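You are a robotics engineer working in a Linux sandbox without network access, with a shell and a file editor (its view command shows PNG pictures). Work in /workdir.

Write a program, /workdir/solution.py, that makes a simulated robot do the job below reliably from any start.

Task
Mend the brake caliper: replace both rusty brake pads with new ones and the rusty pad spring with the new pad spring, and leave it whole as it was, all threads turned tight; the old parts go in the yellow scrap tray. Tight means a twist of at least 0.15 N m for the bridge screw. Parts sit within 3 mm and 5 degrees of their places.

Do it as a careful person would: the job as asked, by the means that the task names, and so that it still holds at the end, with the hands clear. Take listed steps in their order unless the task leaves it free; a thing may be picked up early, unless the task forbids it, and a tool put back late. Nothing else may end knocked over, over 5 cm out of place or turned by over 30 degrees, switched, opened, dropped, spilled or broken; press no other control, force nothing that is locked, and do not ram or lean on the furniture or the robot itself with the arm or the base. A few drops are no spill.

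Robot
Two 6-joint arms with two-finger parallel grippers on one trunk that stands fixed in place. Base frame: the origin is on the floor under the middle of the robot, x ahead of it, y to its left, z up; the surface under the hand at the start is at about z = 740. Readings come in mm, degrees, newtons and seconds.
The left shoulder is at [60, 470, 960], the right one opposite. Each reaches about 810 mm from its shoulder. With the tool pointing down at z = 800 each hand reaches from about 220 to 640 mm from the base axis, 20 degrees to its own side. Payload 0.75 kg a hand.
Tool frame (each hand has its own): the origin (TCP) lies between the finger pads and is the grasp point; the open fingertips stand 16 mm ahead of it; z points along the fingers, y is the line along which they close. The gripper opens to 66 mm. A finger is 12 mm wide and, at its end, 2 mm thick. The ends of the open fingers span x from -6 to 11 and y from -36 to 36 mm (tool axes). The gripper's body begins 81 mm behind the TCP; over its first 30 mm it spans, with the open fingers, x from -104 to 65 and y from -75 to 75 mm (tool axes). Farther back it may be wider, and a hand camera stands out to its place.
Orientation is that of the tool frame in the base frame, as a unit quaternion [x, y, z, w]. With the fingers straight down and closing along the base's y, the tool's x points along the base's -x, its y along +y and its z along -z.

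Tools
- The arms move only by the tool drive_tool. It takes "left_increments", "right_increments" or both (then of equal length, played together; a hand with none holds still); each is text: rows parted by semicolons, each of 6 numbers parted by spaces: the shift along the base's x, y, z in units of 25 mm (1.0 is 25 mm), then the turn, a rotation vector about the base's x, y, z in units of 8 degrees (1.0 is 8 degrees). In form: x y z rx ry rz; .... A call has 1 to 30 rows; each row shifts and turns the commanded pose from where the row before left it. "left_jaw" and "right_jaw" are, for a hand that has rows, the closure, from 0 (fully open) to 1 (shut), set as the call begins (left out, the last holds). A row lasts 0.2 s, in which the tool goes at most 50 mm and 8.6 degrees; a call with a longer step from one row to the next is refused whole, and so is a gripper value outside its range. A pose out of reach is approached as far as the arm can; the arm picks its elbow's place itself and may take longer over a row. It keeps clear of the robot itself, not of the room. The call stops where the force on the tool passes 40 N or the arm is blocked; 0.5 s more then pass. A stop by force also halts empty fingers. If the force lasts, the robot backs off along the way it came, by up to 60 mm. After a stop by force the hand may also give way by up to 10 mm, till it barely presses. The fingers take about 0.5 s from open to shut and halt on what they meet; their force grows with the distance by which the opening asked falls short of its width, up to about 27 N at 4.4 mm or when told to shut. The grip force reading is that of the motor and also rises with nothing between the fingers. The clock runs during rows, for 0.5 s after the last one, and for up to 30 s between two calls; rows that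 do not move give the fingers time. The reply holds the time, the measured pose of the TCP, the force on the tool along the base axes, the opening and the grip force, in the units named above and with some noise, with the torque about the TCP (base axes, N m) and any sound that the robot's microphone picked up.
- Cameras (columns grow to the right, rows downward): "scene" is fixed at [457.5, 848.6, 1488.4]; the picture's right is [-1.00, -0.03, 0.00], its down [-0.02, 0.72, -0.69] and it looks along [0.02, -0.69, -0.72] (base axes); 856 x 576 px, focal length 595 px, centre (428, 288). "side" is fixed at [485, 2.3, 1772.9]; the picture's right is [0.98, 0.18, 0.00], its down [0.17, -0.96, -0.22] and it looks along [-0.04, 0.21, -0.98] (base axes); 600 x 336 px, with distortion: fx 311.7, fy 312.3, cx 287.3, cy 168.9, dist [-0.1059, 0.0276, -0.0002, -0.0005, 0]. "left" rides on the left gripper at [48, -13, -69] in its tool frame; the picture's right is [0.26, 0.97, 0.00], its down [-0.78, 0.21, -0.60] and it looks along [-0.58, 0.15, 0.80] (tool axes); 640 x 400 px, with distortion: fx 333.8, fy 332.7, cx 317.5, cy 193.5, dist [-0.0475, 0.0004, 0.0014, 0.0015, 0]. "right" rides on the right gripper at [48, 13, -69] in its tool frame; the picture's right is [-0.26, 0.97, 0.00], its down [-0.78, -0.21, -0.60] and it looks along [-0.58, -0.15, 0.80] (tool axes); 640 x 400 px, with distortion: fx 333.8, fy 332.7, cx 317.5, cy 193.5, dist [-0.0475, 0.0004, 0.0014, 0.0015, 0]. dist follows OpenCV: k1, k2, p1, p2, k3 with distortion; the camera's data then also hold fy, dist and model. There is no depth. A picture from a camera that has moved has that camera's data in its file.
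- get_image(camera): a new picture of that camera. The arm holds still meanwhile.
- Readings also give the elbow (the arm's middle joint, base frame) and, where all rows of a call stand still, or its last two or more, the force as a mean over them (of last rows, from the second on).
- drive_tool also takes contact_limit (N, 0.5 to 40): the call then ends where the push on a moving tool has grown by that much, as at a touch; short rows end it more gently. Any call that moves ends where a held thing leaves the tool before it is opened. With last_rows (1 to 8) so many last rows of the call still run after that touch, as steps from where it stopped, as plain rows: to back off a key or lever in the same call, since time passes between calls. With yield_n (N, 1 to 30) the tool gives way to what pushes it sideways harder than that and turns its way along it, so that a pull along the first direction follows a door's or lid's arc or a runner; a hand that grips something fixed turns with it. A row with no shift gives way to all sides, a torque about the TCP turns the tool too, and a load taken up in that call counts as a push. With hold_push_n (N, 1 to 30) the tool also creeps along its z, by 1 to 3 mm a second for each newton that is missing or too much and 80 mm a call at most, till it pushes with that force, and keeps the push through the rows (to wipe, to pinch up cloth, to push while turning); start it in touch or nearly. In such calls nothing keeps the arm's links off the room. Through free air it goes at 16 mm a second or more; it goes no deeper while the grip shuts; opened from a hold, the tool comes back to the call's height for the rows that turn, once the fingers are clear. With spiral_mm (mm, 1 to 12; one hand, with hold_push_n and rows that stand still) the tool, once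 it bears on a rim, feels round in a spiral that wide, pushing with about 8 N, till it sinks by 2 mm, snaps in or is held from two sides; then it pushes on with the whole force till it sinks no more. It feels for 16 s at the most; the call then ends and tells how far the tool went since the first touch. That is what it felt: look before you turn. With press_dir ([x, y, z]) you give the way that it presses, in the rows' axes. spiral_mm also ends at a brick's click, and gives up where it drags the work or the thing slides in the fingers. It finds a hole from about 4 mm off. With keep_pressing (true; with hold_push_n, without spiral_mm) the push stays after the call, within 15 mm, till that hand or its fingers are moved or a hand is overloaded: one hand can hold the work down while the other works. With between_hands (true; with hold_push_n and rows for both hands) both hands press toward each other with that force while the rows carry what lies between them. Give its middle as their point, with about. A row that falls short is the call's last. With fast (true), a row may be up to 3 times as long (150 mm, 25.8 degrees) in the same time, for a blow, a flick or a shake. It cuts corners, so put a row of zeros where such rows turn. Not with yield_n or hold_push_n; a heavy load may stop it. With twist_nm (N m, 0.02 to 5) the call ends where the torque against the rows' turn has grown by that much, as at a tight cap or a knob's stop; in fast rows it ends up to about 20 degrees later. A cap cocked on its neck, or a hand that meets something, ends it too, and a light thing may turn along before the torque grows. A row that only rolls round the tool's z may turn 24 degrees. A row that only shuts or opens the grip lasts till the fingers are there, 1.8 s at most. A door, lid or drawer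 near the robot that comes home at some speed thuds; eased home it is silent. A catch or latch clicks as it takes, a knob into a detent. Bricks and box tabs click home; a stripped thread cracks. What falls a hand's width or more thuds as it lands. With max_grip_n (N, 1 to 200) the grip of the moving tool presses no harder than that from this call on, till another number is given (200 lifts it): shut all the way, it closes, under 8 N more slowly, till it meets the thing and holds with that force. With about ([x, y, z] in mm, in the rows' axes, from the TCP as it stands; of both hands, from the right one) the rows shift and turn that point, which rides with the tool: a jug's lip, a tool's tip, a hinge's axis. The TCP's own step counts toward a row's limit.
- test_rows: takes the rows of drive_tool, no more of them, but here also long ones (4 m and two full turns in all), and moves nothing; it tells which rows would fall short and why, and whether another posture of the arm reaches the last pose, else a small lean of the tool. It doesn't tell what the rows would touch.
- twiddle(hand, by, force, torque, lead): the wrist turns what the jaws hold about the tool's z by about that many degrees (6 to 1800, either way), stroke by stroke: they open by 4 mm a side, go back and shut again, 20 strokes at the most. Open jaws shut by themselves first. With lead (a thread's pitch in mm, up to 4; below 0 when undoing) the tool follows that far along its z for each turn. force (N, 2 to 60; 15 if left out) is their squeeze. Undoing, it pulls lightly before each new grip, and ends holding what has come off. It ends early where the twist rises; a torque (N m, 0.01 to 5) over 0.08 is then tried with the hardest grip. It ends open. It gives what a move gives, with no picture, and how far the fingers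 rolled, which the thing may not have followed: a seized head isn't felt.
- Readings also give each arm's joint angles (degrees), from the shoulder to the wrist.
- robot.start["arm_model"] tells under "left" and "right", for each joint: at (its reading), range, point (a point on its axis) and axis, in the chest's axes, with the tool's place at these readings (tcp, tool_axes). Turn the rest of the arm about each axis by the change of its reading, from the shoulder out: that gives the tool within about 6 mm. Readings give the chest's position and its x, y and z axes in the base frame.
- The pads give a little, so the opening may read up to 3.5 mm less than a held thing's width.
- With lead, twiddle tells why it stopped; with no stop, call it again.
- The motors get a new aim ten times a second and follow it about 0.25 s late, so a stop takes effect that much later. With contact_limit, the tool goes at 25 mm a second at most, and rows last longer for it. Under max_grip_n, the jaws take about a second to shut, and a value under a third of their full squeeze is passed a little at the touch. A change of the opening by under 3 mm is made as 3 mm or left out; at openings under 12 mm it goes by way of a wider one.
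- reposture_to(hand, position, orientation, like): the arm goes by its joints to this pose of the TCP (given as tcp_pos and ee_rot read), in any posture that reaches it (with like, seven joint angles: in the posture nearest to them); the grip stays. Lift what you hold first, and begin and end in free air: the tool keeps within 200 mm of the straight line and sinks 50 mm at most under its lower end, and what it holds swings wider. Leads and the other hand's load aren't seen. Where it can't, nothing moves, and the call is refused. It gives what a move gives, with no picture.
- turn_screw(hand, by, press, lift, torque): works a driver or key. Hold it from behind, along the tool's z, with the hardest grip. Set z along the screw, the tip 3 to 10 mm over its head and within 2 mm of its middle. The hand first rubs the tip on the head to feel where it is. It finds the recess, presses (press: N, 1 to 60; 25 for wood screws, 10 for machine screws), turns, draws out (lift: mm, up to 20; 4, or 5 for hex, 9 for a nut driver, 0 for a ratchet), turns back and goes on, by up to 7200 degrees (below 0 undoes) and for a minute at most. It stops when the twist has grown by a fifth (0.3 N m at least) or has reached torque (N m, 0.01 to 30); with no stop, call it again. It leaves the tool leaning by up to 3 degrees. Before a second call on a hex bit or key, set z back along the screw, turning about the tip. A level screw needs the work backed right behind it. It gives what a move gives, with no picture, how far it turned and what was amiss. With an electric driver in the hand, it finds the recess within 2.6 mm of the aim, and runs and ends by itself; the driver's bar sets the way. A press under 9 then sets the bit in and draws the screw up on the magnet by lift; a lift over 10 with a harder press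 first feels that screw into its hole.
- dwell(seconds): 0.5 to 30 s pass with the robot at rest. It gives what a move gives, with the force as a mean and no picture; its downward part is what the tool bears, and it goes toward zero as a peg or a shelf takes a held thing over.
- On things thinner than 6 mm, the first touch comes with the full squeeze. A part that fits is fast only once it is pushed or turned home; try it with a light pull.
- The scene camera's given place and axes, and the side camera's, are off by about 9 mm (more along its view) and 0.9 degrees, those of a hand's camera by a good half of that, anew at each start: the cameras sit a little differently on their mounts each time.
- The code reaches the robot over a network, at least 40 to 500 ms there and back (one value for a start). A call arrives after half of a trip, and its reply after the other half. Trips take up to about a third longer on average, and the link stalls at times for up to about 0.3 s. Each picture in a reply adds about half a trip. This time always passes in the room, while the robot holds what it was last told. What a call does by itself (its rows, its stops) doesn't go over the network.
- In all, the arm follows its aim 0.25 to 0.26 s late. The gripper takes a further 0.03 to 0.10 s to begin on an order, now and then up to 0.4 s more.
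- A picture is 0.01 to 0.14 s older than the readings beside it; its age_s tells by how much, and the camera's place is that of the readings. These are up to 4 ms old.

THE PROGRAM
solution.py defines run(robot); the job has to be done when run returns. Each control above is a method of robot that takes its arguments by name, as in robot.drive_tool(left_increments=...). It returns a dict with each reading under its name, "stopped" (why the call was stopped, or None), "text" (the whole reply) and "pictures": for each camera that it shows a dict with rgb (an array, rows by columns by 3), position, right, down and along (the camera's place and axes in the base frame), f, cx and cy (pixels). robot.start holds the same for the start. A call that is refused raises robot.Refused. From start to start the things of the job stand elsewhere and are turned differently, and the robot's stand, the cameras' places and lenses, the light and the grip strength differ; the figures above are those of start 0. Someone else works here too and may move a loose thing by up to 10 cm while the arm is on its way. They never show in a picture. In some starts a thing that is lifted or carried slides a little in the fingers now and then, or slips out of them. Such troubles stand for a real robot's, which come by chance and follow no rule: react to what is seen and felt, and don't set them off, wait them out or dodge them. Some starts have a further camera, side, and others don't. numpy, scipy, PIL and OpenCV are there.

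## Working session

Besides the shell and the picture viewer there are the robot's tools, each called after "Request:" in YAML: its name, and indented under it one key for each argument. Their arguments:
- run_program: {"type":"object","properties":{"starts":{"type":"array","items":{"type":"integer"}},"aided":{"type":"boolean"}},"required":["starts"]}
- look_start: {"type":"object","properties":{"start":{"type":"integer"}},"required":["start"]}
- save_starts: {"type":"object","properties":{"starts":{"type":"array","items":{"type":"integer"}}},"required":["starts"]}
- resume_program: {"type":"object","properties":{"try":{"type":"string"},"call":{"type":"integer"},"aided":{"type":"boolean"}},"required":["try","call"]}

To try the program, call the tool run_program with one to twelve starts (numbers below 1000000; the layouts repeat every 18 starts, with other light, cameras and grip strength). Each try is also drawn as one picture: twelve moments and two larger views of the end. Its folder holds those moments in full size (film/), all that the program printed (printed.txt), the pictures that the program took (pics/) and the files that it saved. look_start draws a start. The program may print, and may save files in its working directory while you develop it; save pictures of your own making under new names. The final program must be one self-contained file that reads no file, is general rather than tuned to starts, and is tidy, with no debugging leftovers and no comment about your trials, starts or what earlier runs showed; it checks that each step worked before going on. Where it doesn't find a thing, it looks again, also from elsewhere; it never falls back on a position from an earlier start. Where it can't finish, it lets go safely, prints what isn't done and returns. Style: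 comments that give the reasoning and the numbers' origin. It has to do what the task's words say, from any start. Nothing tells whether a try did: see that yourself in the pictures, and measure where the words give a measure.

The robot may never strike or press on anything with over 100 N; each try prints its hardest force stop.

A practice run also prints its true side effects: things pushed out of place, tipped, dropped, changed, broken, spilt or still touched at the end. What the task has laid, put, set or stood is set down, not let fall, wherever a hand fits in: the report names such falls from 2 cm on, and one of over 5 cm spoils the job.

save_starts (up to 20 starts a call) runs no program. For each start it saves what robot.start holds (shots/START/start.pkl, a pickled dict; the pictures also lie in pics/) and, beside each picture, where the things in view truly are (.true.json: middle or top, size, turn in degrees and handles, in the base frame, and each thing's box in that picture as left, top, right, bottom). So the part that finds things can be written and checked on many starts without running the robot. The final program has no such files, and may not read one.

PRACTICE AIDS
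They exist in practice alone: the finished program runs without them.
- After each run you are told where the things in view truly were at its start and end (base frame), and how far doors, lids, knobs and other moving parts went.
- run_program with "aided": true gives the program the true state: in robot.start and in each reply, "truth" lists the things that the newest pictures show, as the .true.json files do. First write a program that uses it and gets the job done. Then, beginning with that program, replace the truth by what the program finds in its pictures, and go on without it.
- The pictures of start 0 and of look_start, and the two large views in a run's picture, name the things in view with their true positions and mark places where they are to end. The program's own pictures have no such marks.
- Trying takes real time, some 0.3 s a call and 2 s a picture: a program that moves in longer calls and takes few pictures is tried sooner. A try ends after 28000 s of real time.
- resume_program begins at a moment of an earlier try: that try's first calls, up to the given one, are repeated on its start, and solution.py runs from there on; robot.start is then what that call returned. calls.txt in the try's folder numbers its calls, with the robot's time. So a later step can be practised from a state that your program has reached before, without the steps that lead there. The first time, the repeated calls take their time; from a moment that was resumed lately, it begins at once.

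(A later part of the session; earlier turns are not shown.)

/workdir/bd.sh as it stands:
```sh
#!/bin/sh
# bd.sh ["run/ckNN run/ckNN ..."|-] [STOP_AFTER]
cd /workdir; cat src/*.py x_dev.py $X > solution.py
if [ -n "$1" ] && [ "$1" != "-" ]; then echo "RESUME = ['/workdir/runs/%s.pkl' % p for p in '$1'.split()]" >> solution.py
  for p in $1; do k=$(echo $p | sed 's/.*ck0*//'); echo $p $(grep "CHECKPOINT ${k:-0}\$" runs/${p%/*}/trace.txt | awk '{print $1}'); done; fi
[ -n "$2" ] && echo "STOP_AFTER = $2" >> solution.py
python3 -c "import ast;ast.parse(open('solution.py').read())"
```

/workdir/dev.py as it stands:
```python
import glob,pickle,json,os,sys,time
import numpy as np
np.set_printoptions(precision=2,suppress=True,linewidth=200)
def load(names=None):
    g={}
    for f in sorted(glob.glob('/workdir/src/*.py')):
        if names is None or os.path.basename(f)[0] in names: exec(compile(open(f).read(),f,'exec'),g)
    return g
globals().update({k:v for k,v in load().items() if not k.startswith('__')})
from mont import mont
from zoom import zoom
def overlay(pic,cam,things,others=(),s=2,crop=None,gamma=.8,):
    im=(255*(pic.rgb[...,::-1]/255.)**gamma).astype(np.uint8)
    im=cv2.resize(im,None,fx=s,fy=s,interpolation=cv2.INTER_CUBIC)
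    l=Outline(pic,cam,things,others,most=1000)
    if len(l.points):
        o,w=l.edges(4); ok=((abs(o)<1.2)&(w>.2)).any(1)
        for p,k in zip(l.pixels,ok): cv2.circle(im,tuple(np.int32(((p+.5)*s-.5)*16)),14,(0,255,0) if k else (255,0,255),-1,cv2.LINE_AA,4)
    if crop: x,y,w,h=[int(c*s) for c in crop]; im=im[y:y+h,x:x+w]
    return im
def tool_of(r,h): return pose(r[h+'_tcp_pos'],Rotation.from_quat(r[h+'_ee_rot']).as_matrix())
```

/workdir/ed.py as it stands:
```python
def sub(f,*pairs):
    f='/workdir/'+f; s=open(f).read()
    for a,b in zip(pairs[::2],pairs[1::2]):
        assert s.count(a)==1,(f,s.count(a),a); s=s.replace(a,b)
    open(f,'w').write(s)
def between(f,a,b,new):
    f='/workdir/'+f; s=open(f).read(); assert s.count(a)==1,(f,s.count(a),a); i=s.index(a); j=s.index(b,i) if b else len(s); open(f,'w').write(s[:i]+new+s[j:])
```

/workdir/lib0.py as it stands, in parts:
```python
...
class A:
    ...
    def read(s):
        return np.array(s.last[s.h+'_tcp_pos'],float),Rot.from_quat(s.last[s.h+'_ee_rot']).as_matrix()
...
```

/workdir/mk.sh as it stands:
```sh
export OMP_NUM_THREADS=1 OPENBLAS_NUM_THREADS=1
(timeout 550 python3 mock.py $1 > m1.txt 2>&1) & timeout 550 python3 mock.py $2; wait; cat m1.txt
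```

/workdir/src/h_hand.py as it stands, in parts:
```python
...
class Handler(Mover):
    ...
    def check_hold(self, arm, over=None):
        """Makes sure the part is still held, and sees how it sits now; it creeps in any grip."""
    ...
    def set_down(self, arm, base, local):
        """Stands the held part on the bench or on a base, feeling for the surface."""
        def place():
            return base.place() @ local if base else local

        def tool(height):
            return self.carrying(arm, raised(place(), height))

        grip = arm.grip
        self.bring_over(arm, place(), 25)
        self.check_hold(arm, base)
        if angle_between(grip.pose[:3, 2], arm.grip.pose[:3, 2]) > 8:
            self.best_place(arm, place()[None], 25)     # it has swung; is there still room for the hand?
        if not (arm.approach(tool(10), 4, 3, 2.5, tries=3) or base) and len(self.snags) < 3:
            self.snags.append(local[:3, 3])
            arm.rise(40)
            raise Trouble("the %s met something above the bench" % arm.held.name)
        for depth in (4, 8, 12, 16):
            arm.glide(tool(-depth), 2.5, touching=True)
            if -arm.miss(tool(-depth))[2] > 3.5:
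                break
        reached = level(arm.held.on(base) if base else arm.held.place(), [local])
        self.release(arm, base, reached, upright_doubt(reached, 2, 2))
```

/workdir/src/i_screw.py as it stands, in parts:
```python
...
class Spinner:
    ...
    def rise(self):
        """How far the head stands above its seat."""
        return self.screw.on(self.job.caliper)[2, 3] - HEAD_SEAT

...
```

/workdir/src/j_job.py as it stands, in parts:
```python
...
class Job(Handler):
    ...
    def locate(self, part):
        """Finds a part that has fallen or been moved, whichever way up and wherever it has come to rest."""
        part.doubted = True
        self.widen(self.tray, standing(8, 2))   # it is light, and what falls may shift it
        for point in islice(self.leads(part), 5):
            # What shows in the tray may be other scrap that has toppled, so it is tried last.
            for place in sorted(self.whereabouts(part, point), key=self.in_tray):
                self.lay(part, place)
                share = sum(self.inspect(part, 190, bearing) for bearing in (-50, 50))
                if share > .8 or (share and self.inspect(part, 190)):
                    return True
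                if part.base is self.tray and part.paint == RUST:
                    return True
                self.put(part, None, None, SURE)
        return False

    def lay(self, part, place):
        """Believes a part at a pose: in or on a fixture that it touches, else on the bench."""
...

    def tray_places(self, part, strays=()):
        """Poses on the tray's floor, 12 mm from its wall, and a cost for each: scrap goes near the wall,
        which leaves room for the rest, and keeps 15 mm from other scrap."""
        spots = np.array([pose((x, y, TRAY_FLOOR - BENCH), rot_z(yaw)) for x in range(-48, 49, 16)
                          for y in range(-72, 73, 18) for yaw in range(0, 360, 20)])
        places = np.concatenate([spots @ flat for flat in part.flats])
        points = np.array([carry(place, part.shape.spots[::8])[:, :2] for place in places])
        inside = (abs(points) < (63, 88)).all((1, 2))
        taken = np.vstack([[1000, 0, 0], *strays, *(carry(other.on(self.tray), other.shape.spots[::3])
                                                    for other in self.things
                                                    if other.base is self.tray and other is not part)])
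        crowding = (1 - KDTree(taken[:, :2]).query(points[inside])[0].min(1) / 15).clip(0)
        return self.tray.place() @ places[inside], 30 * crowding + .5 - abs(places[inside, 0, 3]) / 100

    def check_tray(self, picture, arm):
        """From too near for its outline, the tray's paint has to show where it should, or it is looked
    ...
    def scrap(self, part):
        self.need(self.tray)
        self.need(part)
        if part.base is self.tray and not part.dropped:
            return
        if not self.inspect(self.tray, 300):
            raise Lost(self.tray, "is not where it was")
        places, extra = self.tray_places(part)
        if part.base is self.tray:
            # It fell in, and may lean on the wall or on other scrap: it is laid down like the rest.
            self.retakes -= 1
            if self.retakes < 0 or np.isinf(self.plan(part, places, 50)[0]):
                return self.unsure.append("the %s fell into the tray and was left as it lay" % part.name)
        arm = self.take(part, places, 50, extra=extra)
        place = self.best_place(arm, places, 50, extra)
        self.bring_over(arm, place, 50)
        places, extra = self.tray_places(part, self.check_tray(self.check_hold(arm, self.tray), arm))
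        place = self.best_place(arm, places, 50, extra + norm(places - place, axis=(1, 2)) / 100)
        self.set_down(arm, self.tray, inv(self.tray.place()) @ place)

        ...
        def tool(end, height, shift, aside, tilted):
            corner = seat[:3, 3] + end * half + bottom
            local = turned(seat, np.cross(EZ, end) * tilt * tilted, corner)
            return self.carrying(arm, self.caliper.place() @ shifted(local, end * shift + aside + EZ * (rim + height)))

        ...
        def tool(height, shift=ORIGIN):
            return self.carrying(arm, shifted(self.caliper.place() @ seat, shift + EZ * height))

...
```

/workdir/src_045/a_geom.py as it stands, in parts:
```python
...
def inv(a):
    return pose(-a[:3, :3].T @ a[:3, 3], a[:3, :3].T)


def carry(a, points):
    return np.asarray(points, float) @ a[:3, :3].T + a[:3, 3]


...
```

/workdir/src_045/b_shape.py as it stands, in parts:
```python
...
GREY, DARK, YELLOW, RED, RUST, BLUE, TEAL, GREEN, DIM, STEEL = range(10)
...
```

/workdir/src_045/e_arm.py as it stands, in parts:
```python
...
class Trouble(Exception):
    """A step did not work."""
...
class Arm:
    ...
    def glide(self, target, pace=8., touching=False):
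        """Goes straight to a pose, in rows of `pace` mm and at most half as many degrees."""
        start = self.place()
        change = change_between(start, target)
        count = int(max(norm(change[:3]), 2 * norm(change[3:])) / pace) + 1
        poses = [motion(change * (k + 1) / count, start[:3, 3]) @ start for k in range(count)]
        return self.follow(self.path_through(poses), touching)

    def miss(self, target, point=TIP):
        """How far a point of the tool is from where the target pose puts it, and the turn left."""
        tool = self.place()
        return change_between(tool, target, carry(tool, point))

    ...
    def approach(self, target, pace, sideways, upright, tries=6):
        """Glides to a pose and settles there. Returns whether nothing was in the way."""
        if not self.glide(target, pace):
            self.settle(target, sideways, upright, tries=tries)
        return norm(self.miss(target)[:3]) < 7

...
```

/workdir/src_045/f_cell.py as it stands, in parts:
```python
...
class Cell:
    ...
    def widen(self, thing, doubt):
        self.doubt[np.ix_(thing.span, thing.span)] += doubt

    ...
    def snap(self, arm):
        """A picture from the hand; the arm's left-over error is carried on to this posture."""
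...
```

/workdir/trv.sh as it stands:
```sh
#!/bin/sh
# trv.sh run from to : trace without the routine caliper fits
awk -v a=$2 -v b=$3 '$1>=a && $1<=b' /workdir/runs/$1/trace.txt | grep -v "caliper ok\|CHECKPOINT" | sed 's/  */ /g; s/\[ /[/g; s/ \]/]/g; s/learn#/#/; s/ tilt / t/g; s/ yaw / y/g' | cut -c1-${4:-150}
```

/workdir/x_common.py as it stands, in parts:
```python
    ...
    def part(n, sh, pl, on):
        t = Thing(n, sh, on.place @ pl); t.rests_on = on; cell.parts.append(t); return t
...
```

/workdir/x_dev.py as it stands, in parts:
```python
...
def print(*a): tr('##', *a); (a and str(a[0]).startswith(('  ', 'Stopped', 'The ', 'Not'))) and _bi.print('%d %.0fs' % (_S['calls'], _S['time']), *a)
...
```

View /workdir/v/fv.png

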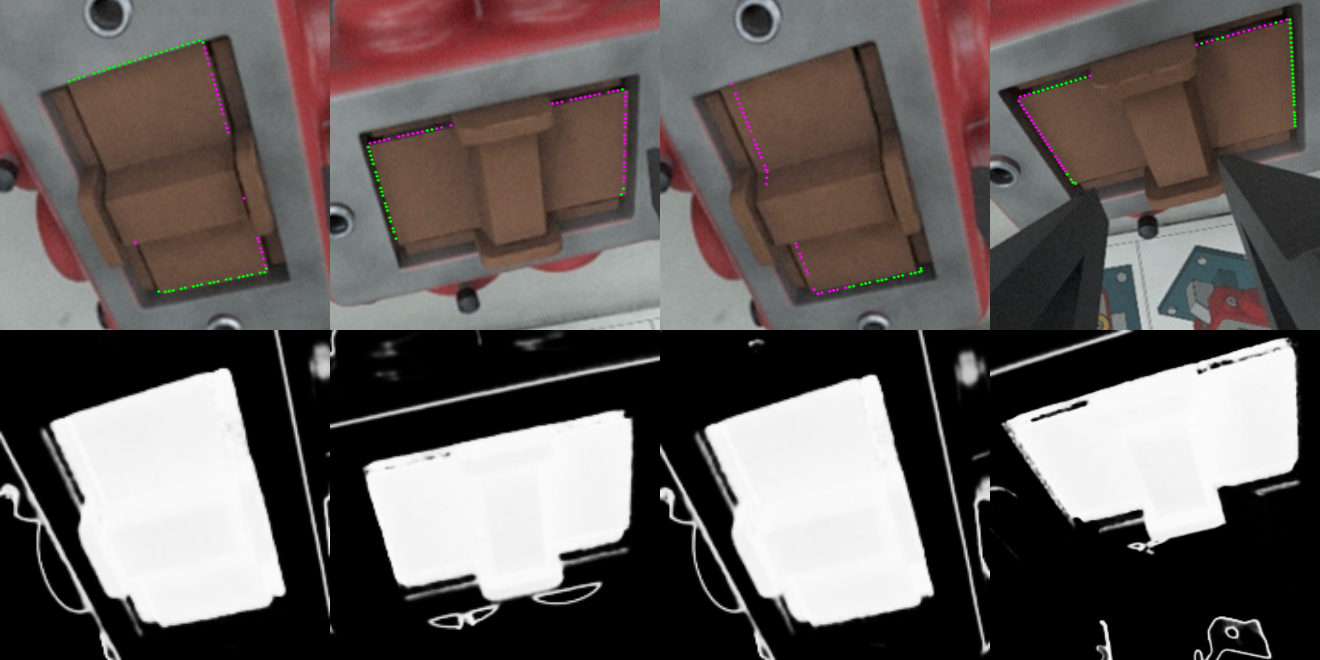

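```bash
cd /workdir; python3 - <<'E'
from ed import *
sub('src/j_job.py','''        part.doubted = True
        self.widen(self.tray''','''        # Rust on rust shows few edges, so there the search is believed; in the caliper only once,
        # since the grip will tell.
        believed = [self.tray, self.caliper][:2 - part.doubted] if part.paint == RUST else []
        part.doubted = True
        self.widen(self.tray''',
'''                if part.base is self.tray and part.paint == RUST:
                    return True
''','''                if part.base in believed:
                    self.lay(part, place)
                    return True
''')
E
./trv.sh 046_start109 430 700 150 | grep -v "settle\|caliper ok" | head -60
```

```text
 433 951 #102 p83 r rusty pad ok 57/0.93 d 0.1/0.0 at [18.5 -0. 76.] y-180 t0 ERR [-0.5 -0. 0.] y0 t0
 436 954 #104 p84 r rusty pad ok 61/0.80 d 0.0/0.0 at [18.5 -0. 76.] y180 t0 ERR [-0.5 -0. -0.] y-0 t0
 439 957 #106 p85 r rusty pad ok 61/0.83 d 0.1/0.0 at [18.5 -0. 76.] y180 t0 ERR [-0.5 -0. -0.] y-0 t0
 443 962 shut 4.5 force 28
 448 970 #107 p86 r rusty pad ok 53/0.90 d 0.5/0.3 at [17.8 0.3 139.7] y180 t1 ERR [-0.2 0.3 -0.3] y-0 t1
 448 970 set_down None [345. 0. 772.] -160
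 450 974 #108 p87 r rusty pad ok 56/0.93 d 0.2/0.3 at [-137.6 150.8 58.1] y-160 t1 ERR [-0.6 0.8 -0.9] y-0 t1
 453 980 release at [-131.4 152.4 31.2] y-160 t0 ERR [5.6 2.4 -27.8] y-0 t1 lead [0.1 1.7 0.4 -0.2 -0.5 0.1]
 458 986 pick rusty pad left w 4.5 x0.0 lean 5 [-59. 58. 55. 2. 63. 12.] at [-131.4 152.4 32.6] y-160 t0 ERR [5.6 2.4 -26.4] y-0 t1
 464 1009 #109 p88 l rusty pad ok 89/1.00 d 2.9/0.1 at [-134.1 151.5 32.6] y-160 t0 ERR [-0.1 -0.5 0.6] y-0 t0
 467 1011 #110 p89 l rusty pad ok 81/1.00 d 0.1/0.1 at [-134.2 151.6 32.6] y-160 t0 ERR [-0.2 -0.4 0.6] y-0 t0
 469 1013 #111 p90 l rusty pad ok 70/0.92 d 0.1/0.0 at [-134.2 151.6 32.6] y-160 t0 ERR [-0.2 -0.4 0.6] y-0 t0
 471 1018 shut 4.5 force 28
 474 1021 #112 p91 l rusty pad ok 48/0.91 d 0.6/0.1 at [-134.8 152.8 59.6] y-161 t1 ERR [-0.8 -1.2 -0.4] y-1 t1
 476 1025 #113 p92 l scrap tray ok 126/0.96 d 0.7/0.2 at [9.7 279.9 21.2] y2 t0 ERR [-0.3 -0.1 1.2] y0 t0
 476 1025 #114 p92 l rusty pad NO 36/0.67 d 0.0/0.0 at [-17. 226.3 93.1] y-138 t0 ERR [0. 0.3 0.1] y0 t0
 476 1025 #115 p92 l rusty pad ok 35/0.65 d 0.1/0.2 at [-17.3 226.3 92.8] y-138 t1 ERR [-0.3 0.3 -0.2] y-0 t0
 476 1025 refit [-0.1 -0.1 0.4 0.5 0.7 0.6] gap 4.5
 476 1025 set_down scrap tray [0. -54. 36.] -120
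 479 1034 #116 p93 l scrap tray ok 107/1.00 d 0.2/0.0 at [9.7 279.9 21.2] y2 t0 ERR [-0.3 -0.1 1.2] y0 t0
 479 1034 #117 p93 l rusty pad ok 37/0.74 d 0.0/0.2 at [15.6 225.7 65.4] y-118 t1 ERR [-0.4 -0.3 -0.6] y-1 t2
 481 1038 release at [19.6 223.8 47.] y-118 t2 ERR [3.6 -2.2 -19.] y-1 t2 lead [-0.5 2.2 0.8 -0.3 0.2 -0.2]
 485 1043 ## fit the first new pad
 485 1043 pick new pad right w 4.5 x0.0 lean 0 [8. 40. 86. 1. 54. -86.] at [23.5 -260.1 35.9] y0 t0 ERR [0.5 -0.1 -0.1] y0 t0
 493 1065 #118 p94 r rack ok 43/0.99 d 0.1/0.0 
 493 1065 #119 p94 r new pad ok 81/0.97 d 0.5/0.1 at [23.1 -260. 35.9] y0 t0 ERR [0.1 -0. -0.1] y0 t0
 495 1066 #120 p95 r rack NO 19/1.00 d 0.0/0.0 
 495 1066 #121 p95 r new pad ok 90/0.95 d 0.4/0.2 at [22.9 -260. 35.9] y-0 t0 ERR [-0.1 -0. -0.1] y-0 t0
 498 1069 #122 p96 r rack NO 19/0.95 d 0.0/0.0 
 498 1069 #123 p96 r new pad ok 112/0.97 d 0.1/0.2 at [22.9 -260. 35.9] y-0 t0 ERR [-0.1 -0. -0.1] y-0 t0
 500 1073 shut 4.5 force 27
 502 1075 #124 p97 r new pad ok 75/0.92 d 0.7/0.3 at [22.7 -259.9 66.4] y-0 t0 ERR [-0.3 0.1 -0.6] y-0 t0
 505 1085 #126 p98 r new pad ok 91/0.87 d 0.3/0.1 at [-17.1 3.1 193.8] y0 t1 ERR [-0.1 0.1 0.8] y0 t1
 508 1088 #128 p99 r new pad ok 94/0.96 d 0.1/0.0 at [-20.2 -1. 142.2] y0 t1 ERR [-0.2 0. 0.2] y0 t1
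 513 1094 #130 p100 r new pad ok 86/0.85 d 0.1/0.1 at [-15.7 -1.5 141.] y-0 t10 ERR [0.3 -0.5 -0.] y-0 t10
 514 1096 lower -0.3 [-2.3 0.2 0.3 -0. -0.3 -0.2]
 515 1098 lower 1.3 [-2.6 -3.2 -1.3 -0.4 0.1 -0.2]
 517 1101 lower 1.3 [-2.7 -3.6 -1.3 -0.7 0.4 -0.1]
 518 1102 lower 1.8 [-2.6 -1. -1.8 -0.4 0.3 0.3]
 519 1104 lower 1.0 [-3. 1.3 -1. -0.3 0.1 0.3]
 520 1106 lower -0.2 [-1.2 1.9 0.2 -0. -0.1 0.3]
 521 1107 lower 0.9 [-0.2 1.2 -0.9 -0. -0.3 0.1]
 521 1107 release at [-18.4 -1.2 76.9] y-0 t0 ERR [-2.4 -0.2 -64.1] y-0 t10 lead [0.4 1.1 0.7 -0.4 -0.8 0.2]
 527 1113 #132 p101 r new pad ok 96/0.98 d 1.0/1.6 at [-18.5 -0.9 75.7] y-0 t2 ERR [0.5 -0.9 -0.3] y-0 t0
 529 1115 #133 p102 r new pad ok 85/0.94 d 0.3/0.1 at [-18.5 -0.8 75.5] y0 t1 ERR [0.5 -0.8 -0.5] y0 t0
 529 1115 ## fit the second new pad
 529 1115 pick new pad right w 4.5 x0.0 lean 5 [8. 49. 70. -4. 62. 97.] at [77.5 -260.1 35.8] y0 t0 ERR [0.5 -0.1 -0.2] y0 t0
 532 1124 #134 p103 r rack NO 64/0.49 d 0.0/0.0 
 532 1124 #135 p103 r new pad ok 71/0.96 d 0.5/0.2 at [77.5 -260.5 35.8] y0 t0 ERR [0.5 -0.5 -0.2] y0 t0
 535 1126 #136 p104 r rack NO 79/0.63 d 0.0/0.0 
 535 1126 #137 p104 r new pad ok 96/0.98 d 0.3/0.2 at [77.6 -260.7 35.7] y0 t0 ERR [0.6 -0.7 -0.3] y0 t0
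 541 1132 #138 p105 r rack NO 75/0.63 d 0.0/0.0 
 541 1132 #139 p105 r new pad ok 98/0.97 d 0.2/0.4 at [77.5 -260.8 35.6] y0 t1 ERR [0.5 -0.8 -0.4] y0 t0
 544 1136 shut 4.5 force 28
 546 1139 #140 p106 r new pad ok 72/0.87 d 0.8/0.1 at [74.9 -263.5 61.7] y-0 t1 ERR [0.9 -1.5 -0.3] y-0 t0
 549 1152 #142 p107 r new pad ok 80/0.99 d 0.1/0.2 at [16.5 -3. 190.7] y-180 t0 ERR [-0.5 1. -0.3] y0 t0
 552 1155 #144 p108 r new pad ok 87/1.00 d 0.1/0.5 at [19.1 -0.6 146.] y-180 t0 ERR [0.1 0.4 0.] y0 t0
 556 1159 #146 p109 r new pad ok 82/0.98 d 0.2/0.4 at [14.1 -2. 141.3] y-180 t9 ERR [0.1 -0. 0.3] y0 t9
 558 1162 lower 0.6 [-1.6 -0.9 -0.6 -0.1 -0.1 0.1]
 559 1163 lower 1.3 [3.5 -4.4 -1.3 -0.3 -0.2 -0.5]
```

View /workdir/runs/046_start109/film.png

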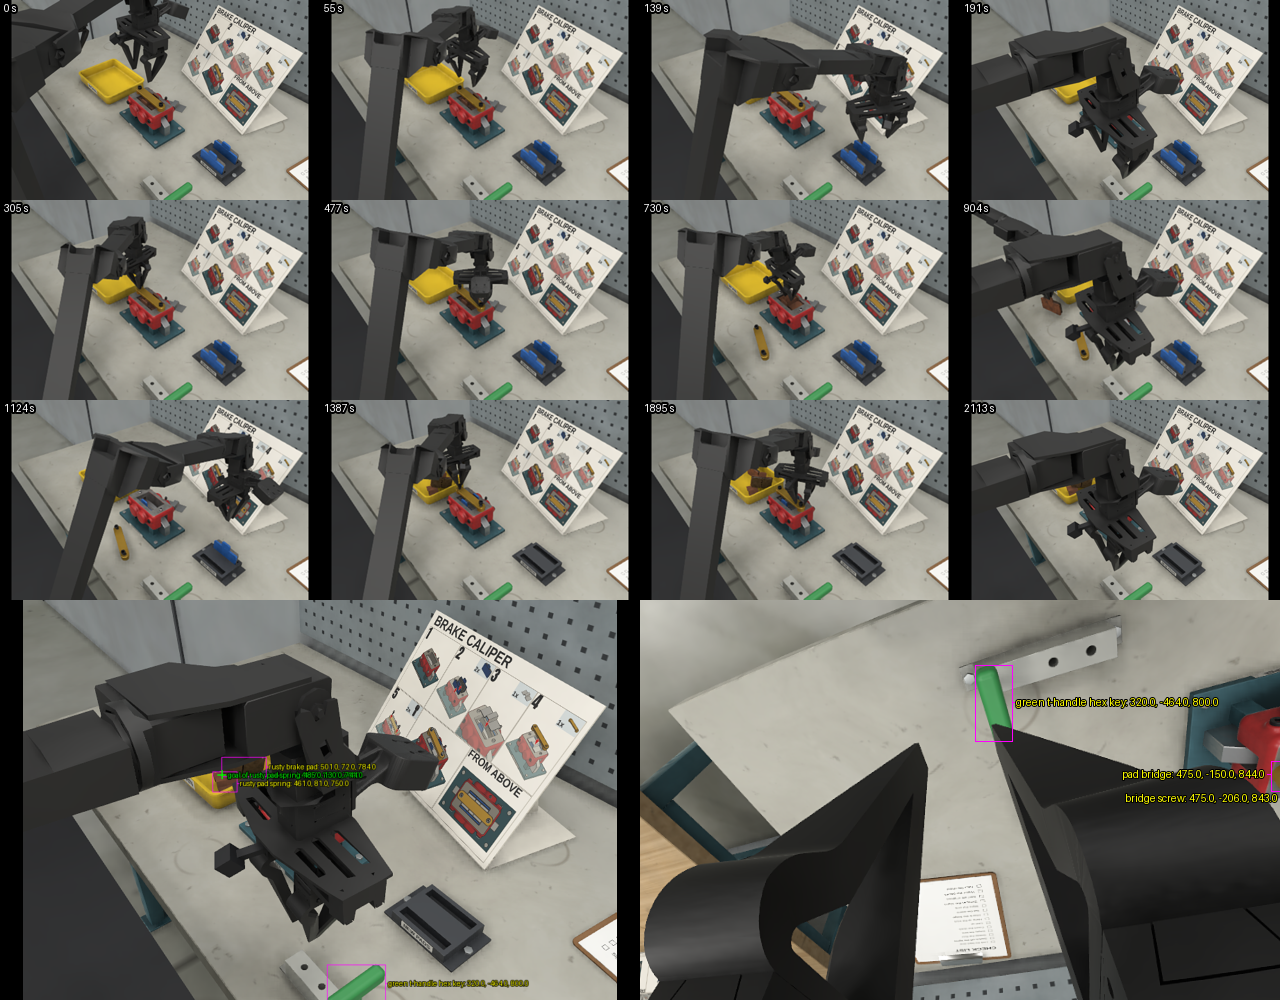

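```bash
cd /workdir; grep -n "set_down scrap\|release" runs/046_start109/trace.txt | cut -c1-150 | head; python3 - <<E
import pickle
f=pickle.load(open('runs/046_start109/fits.pkl','rb'))
last={}
for r in f['fits']:
    for n in ('rusty pad spring','rusty brake pad'):
        ts=[(x['centre'],x['yaw'],x['tilt']) for x in r['truth'] or [] if x['name']==n and x['centre'][1]>0]
        if ts and ts!=last.get(n): print(r['call'],n,ts); last[n]=ts
E
python3 fv.py 046_start109:113 046_start109:116
```

```text
162: 303   709 release at [-129.8  -21.     7.9] yaw -20 tilt 1 ERR [  4.2   3.  -24.1] yaw -0 tilt 0 lead [-0.3  1.5  0.4  0.4  0.  -0.5]
181: 327   750 release at [-129.6  203.2    6.9] yaw 20 tilt 1 ERR [  1.4  -2.8 -27.1] yaw -0 tilt 0 lead [ 0.2  1.4 -0.3 -0.1 -0.2 -0.1]
193: 352   800 set_down scrap tray [-32.  36.   4.] -20
197: 357   807 release at [-22.2 314.6  10.8] yaw -18 tilt 0 ERR [  2.8  -1.4 -24.2] yaw 0 tilt 0 lead [-0.1  1.1  0.7 -0.1 -0.6  0.2]
216: 388   863 release at [-131.6  151.9   32.1] yaw 20 tilt 0 ERR [  1.4  -2.1 -29.9] yaw -0 tilt 1 lead [-0.1  1.2  0.4  0.1 -0.5 -0.1]
228: 413   912 set_down scrap tray [32. 36. 36.] -0
232: 419   919 release at [ 42.5 314.9  36.4] yaw 2 tilt 1 ERR [  1.5  -0.1 -24.6] yaw 0 tilt 1 lead [ 0.2  1.7  0.5  0.1 -0.2  0.2]
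251: 453   980 release at [-131.4  152.4   31.2] yaw -160 tilt 0 ERR [  5.6   2.4 -27.8] yaw -0 tilt 1 lead [ 0.1  1.7  0.4 -0.2 -0.5  0.1]
265: 476  1025 set_down scrap tray [  0. -54.  36.] -120
269: 481  1038 release at [ 19.6 223.8  47. ] yaw -118 tilt 2 ERR [  3.6  -2.2 -19. ] yaw -1 tilt 2 lead [-0.5  2.2  0.8 -0.3  0.2 -0.2]
325 rusty pad spring [([344.0, 56.0, 774.0], -70.0, 0)]
338 rusty pad spring [([345.0, 53.0, 746.0], -70.0, 0)]
350 rusty pad spring [([344.0, 54.0, 774.0], -70.0, 0)]
352 rusty pad spring [([450.0, 164.0, 798.0], -108.0, 1)]
355 rusty pad spring [([450.0, 166.0, 775.0], -108.0, 0)]
363 rusty pad spring [([452.0, 164.0, 750.0], -108.0, 0)]
385 rusty brake pad [([342.0, 4.0, 802.0], -70.0, 1)]
399 rusty brake pad [([342.0, 2.0, 772.0], -70.0, 0)]
411 rusty brake pad [([341.0, 1.0, 804.0], -70.0, 1)]
413 rusty brake pad [([515.0, 168.0, 829.0], -88.0, 0)]
416 rusty brake pad [([516.0, 165.0, 801.0], -88.0, 1)]
425 rusty pad spring [([462.0, 81.0, 750.0], -108.0, 0)]
425 rusty brake pad [([517.0, 164.0, 776.0], -88.0, 0)]
464 rusty brake pad [([517.0, 164.0, 776.0], -88.0, 0), ([341.0, 2.0, 772.0], 110.0, 0)]
474 rusty brake pad [([517.0, 164.0, 776.0], -88.0, 0), ([341.0, 4.0, 800.0], 110.0, 1)]
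476 rusty brake pad [([517.0, 164.0, 776.0], -88.0, 0), ([458.0, 76.0, 833.0], 132.0, 0)]
479 rusty brake pad [([517.0, 164.0, 776.0], -88.0, 0), ([491.0, 76.0, 806.0], 153.0, 2)]
493 rusty pad spring [([461.0, 81.0, 750.0], -108.0, 0)]
493 rusty brake pad [([517.0, 164.0, 776.0], -88.0, 0), ([501.0, 72.0, 784.0], 151.0, 14)]
```

View /workdir/v/fv.png

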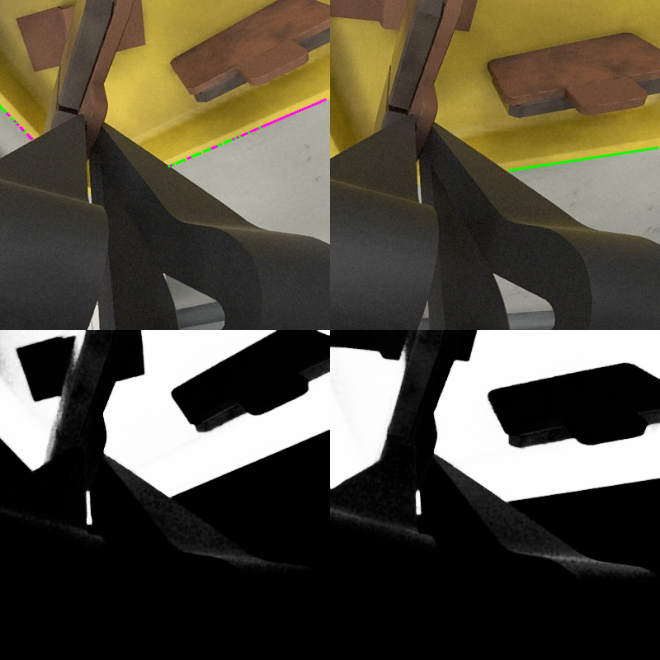

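```bash
cd /workdir; python3 - <<'E'
from ed import *
sub('src/h_hand.py','''        if not (arm.approach(tool(10), 4, 3, 2.5, tries=3) or base) and len(self.snags) < 3:
            self.snags.append(local[:3, 3])
            arm.rise(40)
            raise Trouble("the %s met something above the bench" % arm.held.name)
        for depth in (4, 8, 12, 16):
            arm.glide(tool(-depth), 2.5, touching=True)
            if -arm.miss(tool(-depth))[2] > 3.5:
                break
''','''        wary = len(self.snags) < 4
        if arm.approach(tool(10), 4, 3, 2.5, tries=3) or not wary:
            for depth in (4, 8, 12, 16):
                arm.glide(tool(-depth), 2.5, touching=True)
                if -arm.miss(tool(-depth))[2] > 3.5:
                    break
        if wary and -arm.miss(tool(0))[2] > 7:
            self.snags.append(place()[:3, 3])
            arm.rise(40)
            raise Trouble("the %s met something above its place" % arm.held.name)
''')
sub('src/j_job.py','''    def tray_places(self, part, strays=()):''','''    def tray_places(self, part, strays):''',
'''        places, extra = self.tray_places(part)
''','''        # A held part hides much of the tray, so the empty hand looks into it as well.
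        strays = [*self.check_tray(self.snap(self.busy), self.busy),
                  *(carry(inv(self.tray.place()), snag) for snag in self.snags)]
        places, extra = self.tray_places(part, strays)
''',
'''self.tray_places(part, self.check_tray(self.check_hold(arm, self.tray), arm))''',
'''self.tray_places(part, [*strays, *self.check_tray(self.check_hold(arm, self.tray), arm)])''')
E
grep -h "release at" runs/046_*/trace.txt | awk '{print $0}' | wc -l; python3 - <<'E'
import glob,re
for f in sorted(glob.glob('/workdir/runs/04[456]_*/trace.txt')):
    want=None
    for l in open(f):
        m=re.search(r'set_down (.*?) \[(.*?)\]',l)
        if m: z=float(m.group(2).split()[2]); want=(m.group(1),z-740 if z>700 else z)
        m=re.search(r'release at \[(.*?)\].*tilt (\d+) ERR',l)
        if m and want:
            d=float(m.group(1).split()[2])-want[1]
            if d>8.5 or (want[1]>25 and d>3.5): print(f[14:-10],l[:90],want)
            want=None
E
cat x_slip.py x_drop.py; grep -n "def bridge_shape" -A16 src/c_parts.py; grep -n "^[A-Z_]* = \|^[A-Z_, ]* = " src/c_parts.py
```

```text
126
044_start18  979  2110 release at [-149.2  -98.6   35.6] yaw 39 tilt 1 ERR [  3.8   2.4 -14.4] yaw -1  ('None', 32.0)
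044_start22  458   996 release at [-108.3   98.3    9.1] yaw 0 tilt 1 ERR [  5.7  -0.7 -23.9] yaw 1 ti ('None', 0.0)
044_start27  406   897 release at [-124.8  100.9    8.7] yaw -20 tilt 0 ERR [ -0.8  -2.1 -25.3] yaw -0 ('None', 0.0)
045_start38  908  2180 release at [-136.6  394.1   55.6] yaw -176 tilt 86 ERR [-196.6  181.1  -27.4] y ('None', 7.0)
045_start40  428   963 release at [-108.6   97.5    9.3] yaw 0 tilt 0 ERR [  2.4   0.5 -27.7] yaw 0 ti ('None', 0.0)
046_start107  623  1186 release at [-18.2   0.4  77.8] yaw -0 tilt 1 ERR [ -3.2  -1.6 -61.2] yaw -0 til ('None', 32.0)
046_start109  481  1038 release at [ 19.6 223.8  47. ] yaw -118 tilt 2 ERR [  3.6  -2.2 -19. ] yaw -1 t ('scrap tray', 36.0)


# ---- practice only: lets parts go at random points of a carry, to exercise the recovery ----
_rng = np.random.default_rng(); _drive0 = Arm.drive; SLIPS = dict(rate=.3, bridge=0., most=5)
def _slippy(self, aims, jaw=None, rest=0):
    if self.held and len(aims) and _S.get('fuse') is not None and not self.touching:
        way = np.cumsum(norm(np.diff([self.forward(q)[:3, 3] for q in (self.aim, *aims)], axis=0), axis=1))
        if way[-1] > _S['fuse']:
            k = np.searchsorted(way, _S['fuse']); _S['fuse'] = None; SLIPS['most'] -= 1
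            _drive0(self, aims[:k + 1]); tr('INJECT', _vs(self.held)); _drive0(self, [], jaw=1 - (self.gap + 9) / 66, rest=4)
            raise Lost(self.held, 'let go')
        _S['fuse'] -= way[-1]
    return _drive0(self, aims, jaw, rest)
Arm.drive = _slippy
def _arm_fuse(self, arm, part, grip):
    on = SLIPS['most'] > 0 and _rng.random() < SLIPS['bridge' if part is self.bridge else 'rate']
    _S['fuse'] = (_rng.uniform(15, 70) if _rng.random() < .45 else _rng.uniform(70, 450)) if on else None
_wrap(Handler, 'pick', _arm_fuse)


# ---- drop test: lets parts fall on purpose to practise the recovery ----
CYCLES = [('pad', 'bench'), ('spring', 'bench'), ('pad', 'caliper'), ('pad', 'rack'), ('spring', 'caliper'), ('pad', 'tray')]
def _cycle(job, kind, where, rng):
    part = job.new_spring if kind == 'spring' else job.new_pads[0]
    def flip():
        job.need(part); keep = part.stances
        over = [(stance(part.shape, rot_x(s * a)), 0) for s in (1, -1) for a in (106, 112)]
        grips = [g for g in all_round([(0, -9, 9), (0, 9, 9)], EX, 37.3, 10, 2, (3, 1), 15) if abs(g.pose[2, 2] + .707) < .01]
        def plan():
            part.stances = over; job.righting_grips = lambda *a: None
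            try: return job.plan_aside(part, grips, job.taking(part, grips))
            finally: part.stances = keep; del job.righting_grips
        try: plan()
        except Trouble:
            places = job.bench_places(part); was = part.local; good = []
            for p in rng.permutation(places[job.strains(grips, places, 30).min((0, 2)) < 7]):
                part.local = p
                try: plan(); good.append(p)
                except Trouble: pass
                if len(good) > 2: break
            part.local = was; arm = job.take(part, np.array(good), 25); job.set_down(arm, None, job.best_place(arm, np.array(good), 25))
        arm, grip, place = plan(); job.pick(arm, part, grip); job.set_down(arm, None, place); job.forget(part)
        box_['t'] = _S['time']; print('  FLIPPED')
    def get():
        places = job.bench_places(part); return job.take(part, places, 40, extra=norm(places[:, :2, 3] - (400, 0), axis=1) / 200)
    box_ = {}
    def first():
        arm = get()
        for _ in range(300):
            base = dict(bench=None, caliper=job.caliper, rack=job.rack, tray=job.tray)[where]
            xy = base.place()[:2, 3] + rng.normal(0, 25, 2) if base else rng.uniform((340, -250), (540, 250))
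            top = dict(bench=0, caliper=125, rack=70, tray=40)[where]
            P = pose((*xy, part.rests[0][2, 3] + top + (rng.uniform(40, 160) if not base else rng.uniform(25, 50))), turn(rng.normal(0, 10, 3) * (1, 1, 0)) @ rot_z(rng.uniform(0, 360)))
            tool = job.carrying(arm, P)
            if arm.strain(tool) < 5 and job.gaps(carry(P, part.shape.corners), job.scenery(without=[part])).min() > 15 and job.room(tool, 40, job.scenery(without=[part])) > 15: break
        else: job.put_aside(arm); return
        job.travel(arm, tool); arm.drive([], jaw=1 - (arm.gap + 14) / 66, rest=6); job.forget(part); box_['t'] = _S['time']
        print('  DROP', kind, where, P[:3, 3])
    _attempt(job, flip if where == 'flip' else first)
    if 't' not in box_: return
    def second():
        job.need(part)
        print('   at', part.base and part.base.name, 'up', part.place()[2, :3], _vs(part))
        arm = get()
        job.put_aside(arm); ok = job.sees(arm, part)
        print('   back', ok, '%.0fs' % (_S['time'] - box_['t']), _vs(part))
    _attempt(job, second)
def _drop_steps(self):
    rng = np.random.default_rng(int(abs(self.arms[0].joints).sum() * 1000) + SEED)
    st = [_steps(self)[0]] + [('cycle', lambda c=c: _cycle(self, *c, rng)) for c in CYCLES]
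    _S['k'] = _S.get('first', 0); return st[_S['k']:STOP_AFTER]
Job.steps = _drop_steps
def _once(self, step):
    global _attempt
    keep, _attempt = _attempt, (lambda s, f: f()) if _S.get('k') else _attempt
    def g():
        global _attempt
        _attempt = keep; step()
    return _my_attempt(self, g)
Job.attempt = _once
SEED = 0
127:def bridge_shape():
128-    """Origin between its feet, level with their soles; lengthwise along y."""
129-    bar = np.vstack([slab(13.05, 69.2, 13, (9, 15), count=7), slab(12, 68.2, 12, (8, 16), count=7)])
130-    return Shape([Solid(bar, YELLOW),
131-                  *(Solid(disc(11.9, (0, 8.5), (0, y)), YELLOW) for y in (-SCREW_SPAN, SCREW_SPAN))])
132-
133-
134-def screw_shape():
135-    """Origin under the head, 13 wide and 8 high; the M8 shank reaches 25 down from there."""
136-    return Shape([Solid(np.vstack([disc(6.5, (0, 7.5)), disc(5.9, [8.1])]), DARK),
137-                  Solid(disc(3.5, (-25, 0), count=4), DARK, .5)])
138-
139-
140-def spring_shape(paint):
141-    """Origin under its middle. A bent sheet: two flat wings along y and a hump between them."""
142-    solids = [Solid(box((-19, 19), (-8.2, 8.2), (11.8, 12.6)), paint)]
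143-    for side in (1, -1):
7:BENCH = 740.        # height of the bench top, from the task
8:DECK = 96.          # the caliper's machined top face, over the bench
9:SCREW_SPAN = 56.    # each threaded hole lies this far along the caliper from its middle
10:PAD_SEAT = 18.5     # a seated pad's middle lies this far from the disc's middle plane
11:PAD_HEIGHT = 76.    # and this high over the bench
12:SPRING_SEAT = 90.   # the spring lies on the pads' shoulders, between their tabs
13:HEAD_SEAT = 112.    # a tight screw's head bears on the bridge at this height
14:PITCH = 1.25        # M8
15:SCREW_FREE = 7.7    # a screw that has left its thread stands this much higher
16:TRAY_FLOOR = 4.
19:PAINTS = [(GREY, (-.1, 0, 0), (.3, .04, .07)), (DARK, (-1.3, 0, 0), (.35, .06, .08)),
```

```bash
cd /workdir; python3 - <<'E'
import glob,re
for f in sorted(glob.glob('/workdir/runs/04[456]_*/trace.txt')):
    L=open(f).read().split('\n'); t0=None; out=[]
    for i,l in enumerate(L):
        if ' shut ' in l: t0=int(l.split()[1]); c0=int(l.split()[0])
        m=re.search(r'## +the (.*) slipped',l)
        if m: out.append('%s %ds/%dc'%(m.group(1),int(l.split()[1])-t0,int(l.split()[0])-c0))
    print(f[14:-10],sum('pick ' in l for l in L),out)
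E
sh mk.sh "0 5" "9 15"; tail -n 3 m1.txt m2.txt; ./bd.sh
```

```text
044_start18 20 ['rusty pad 86s/35c', 'rusty pad 116s/45c', 'rusty pad 6s/3c', 'rusty pad 193s/75c']
044_start20 11 []
044_start22 4 ['rusty pad 4s/2c']
044_start23 12 ['new pad 3s/2c']
044_start25 10 []
044_start27 11 []
044_start30 11 []
044_start33 11 []
044_start37 12 []
044_start52 10 []
045_start36 10 ['rusty pad 7s/5c']
045_start38 9 []
045_start40 17 []
045_start41 16 []
045_start45 13 []
045_start51 19 ['new pad 4s/3c', 'new spring 6s/4c', 'new spring 25s/7c']
045_start55 18 []
045_start61 19 []
046_start100 12 ['bridge 4s/2c']
046_start101 12 ['rusty spring 3s/2c']
046_start102 10 []
046_start103 11 ['rusty spring 7s/4c']
046_start104 11 []
046_start105 11 []
046_start106 10 []
046_start107 12 ['new pad 18s/10c', 'bridge 3s/2c']
046_start108 11 ['rusty pad 4s/2c']
046_start109 12 []
046_start110 11 []
046_start111 11 ['rusty pad 3s/2c']
9 [ 525. -100.] | R25:100 R0:320 R19/43 >(345,-150)/64 | R14/42 >(370,25)/59 L0/51 >tray/64 | R15/42 >(395,25)/54 L5/49 >tray/52 | R30/40 >(395,25)/54 L5/49 >tray/49 | R15/51 >seat/41 | R30/56 >seat/39 | R14/94 >seat/41 | R19/106 >seat/41 | 18s 279calls 2644rows
15 [525. 100.] | L0:320 L25:100 L19/42 >(395,150)/100 | L14/42 >tray/97 | L15/42 >tray/59 | L30/40 >tray/57 | R10/43 >(395,0)/51 L15/55 >seat/41 | R29/36 >(420,-50)/49 L30/54 >seat/38 | R0/87 >(370,-25)/51 L14/55 >seat/41 | L19/96 >seat/41 | 16s 286calls 2800rows
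0 [475. 150.] | L0:320 L0:320 L0/53 >(345,150)/88 | L0/54 >tray/81 | L0/57 >tray/99 | L4/46 >tray/87 | R20/40 >(320,50)/49 L0/67 >seat/56 | R5/44 >(320,25)/49 L5/62 >seat/45 | L15/44 >seat/69 | L0/88 >seat/53 | 15s 258calls 2468rows
5 [475. -50.] | L20:100 R0:320 R14/42 >(320,-150)/74 | R14/42 >(320,50)/57 L0/69 >tray/67 | L35/40 >tray/54 | R25/41 >(370,50)/60 L0/56 >tray/58 | R14/67 >seat/44 | R25/66 >seat/42 | R14/100 >seat/41 | R10/83 >seat/35 | 12s 267calls 2654rows
==> m1.txt <==
0 [475. 150.] | L0:320 L0:320 L0/53 >(345,150)/88 | L0/54 >tray/81 | L0/57 >tray/99 | L4/46 >tray/87 | R20/40 >(320,50)/49 L0/67 >seat/56 | R5/44 >(320,25)/49 L5/62 >seat/45 | L15/44 >seat/69 | L0/88 >seat/53 | 15s 258calls 2468rows
5 [475. -50.] | L20:100 R0:320 R14/42 >(320,-150)/74 | R14/42 >(320,50)/57 L0/69 >tray/67 | L35/40 >tray/54 | R25/41 >(370,50)/60 L0/56 >tray/58 | R14/67 >seat/44 | R25/66 >seat/42 | R14/100 >seat/41 | R10/83 >seat/35 | 12s 267calls 2654rows

==> m2.txt <==
('rusty spring', 'held', np.False_) 26 pct [0.71 0.77 0.81 0.85] 0.70/0.84(37:84) 0.71/0.85(52:87) 0.72/0.83(31:74)
('scrap tray', 'bench', np.False_) 62 pct [0.7  0.92 0.97 1.  ] 0.51/0.93(33:104) 0.68/0.86(30:67) 0.69/0.86(52:79)
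('second screw', 'caliper', np.False_) 119 pct [0.69 0.76 0.92 1.  ] 0.65/0.85(21:54) 0.66/0.81(31:51) 0.66/0.83(31:180)
```

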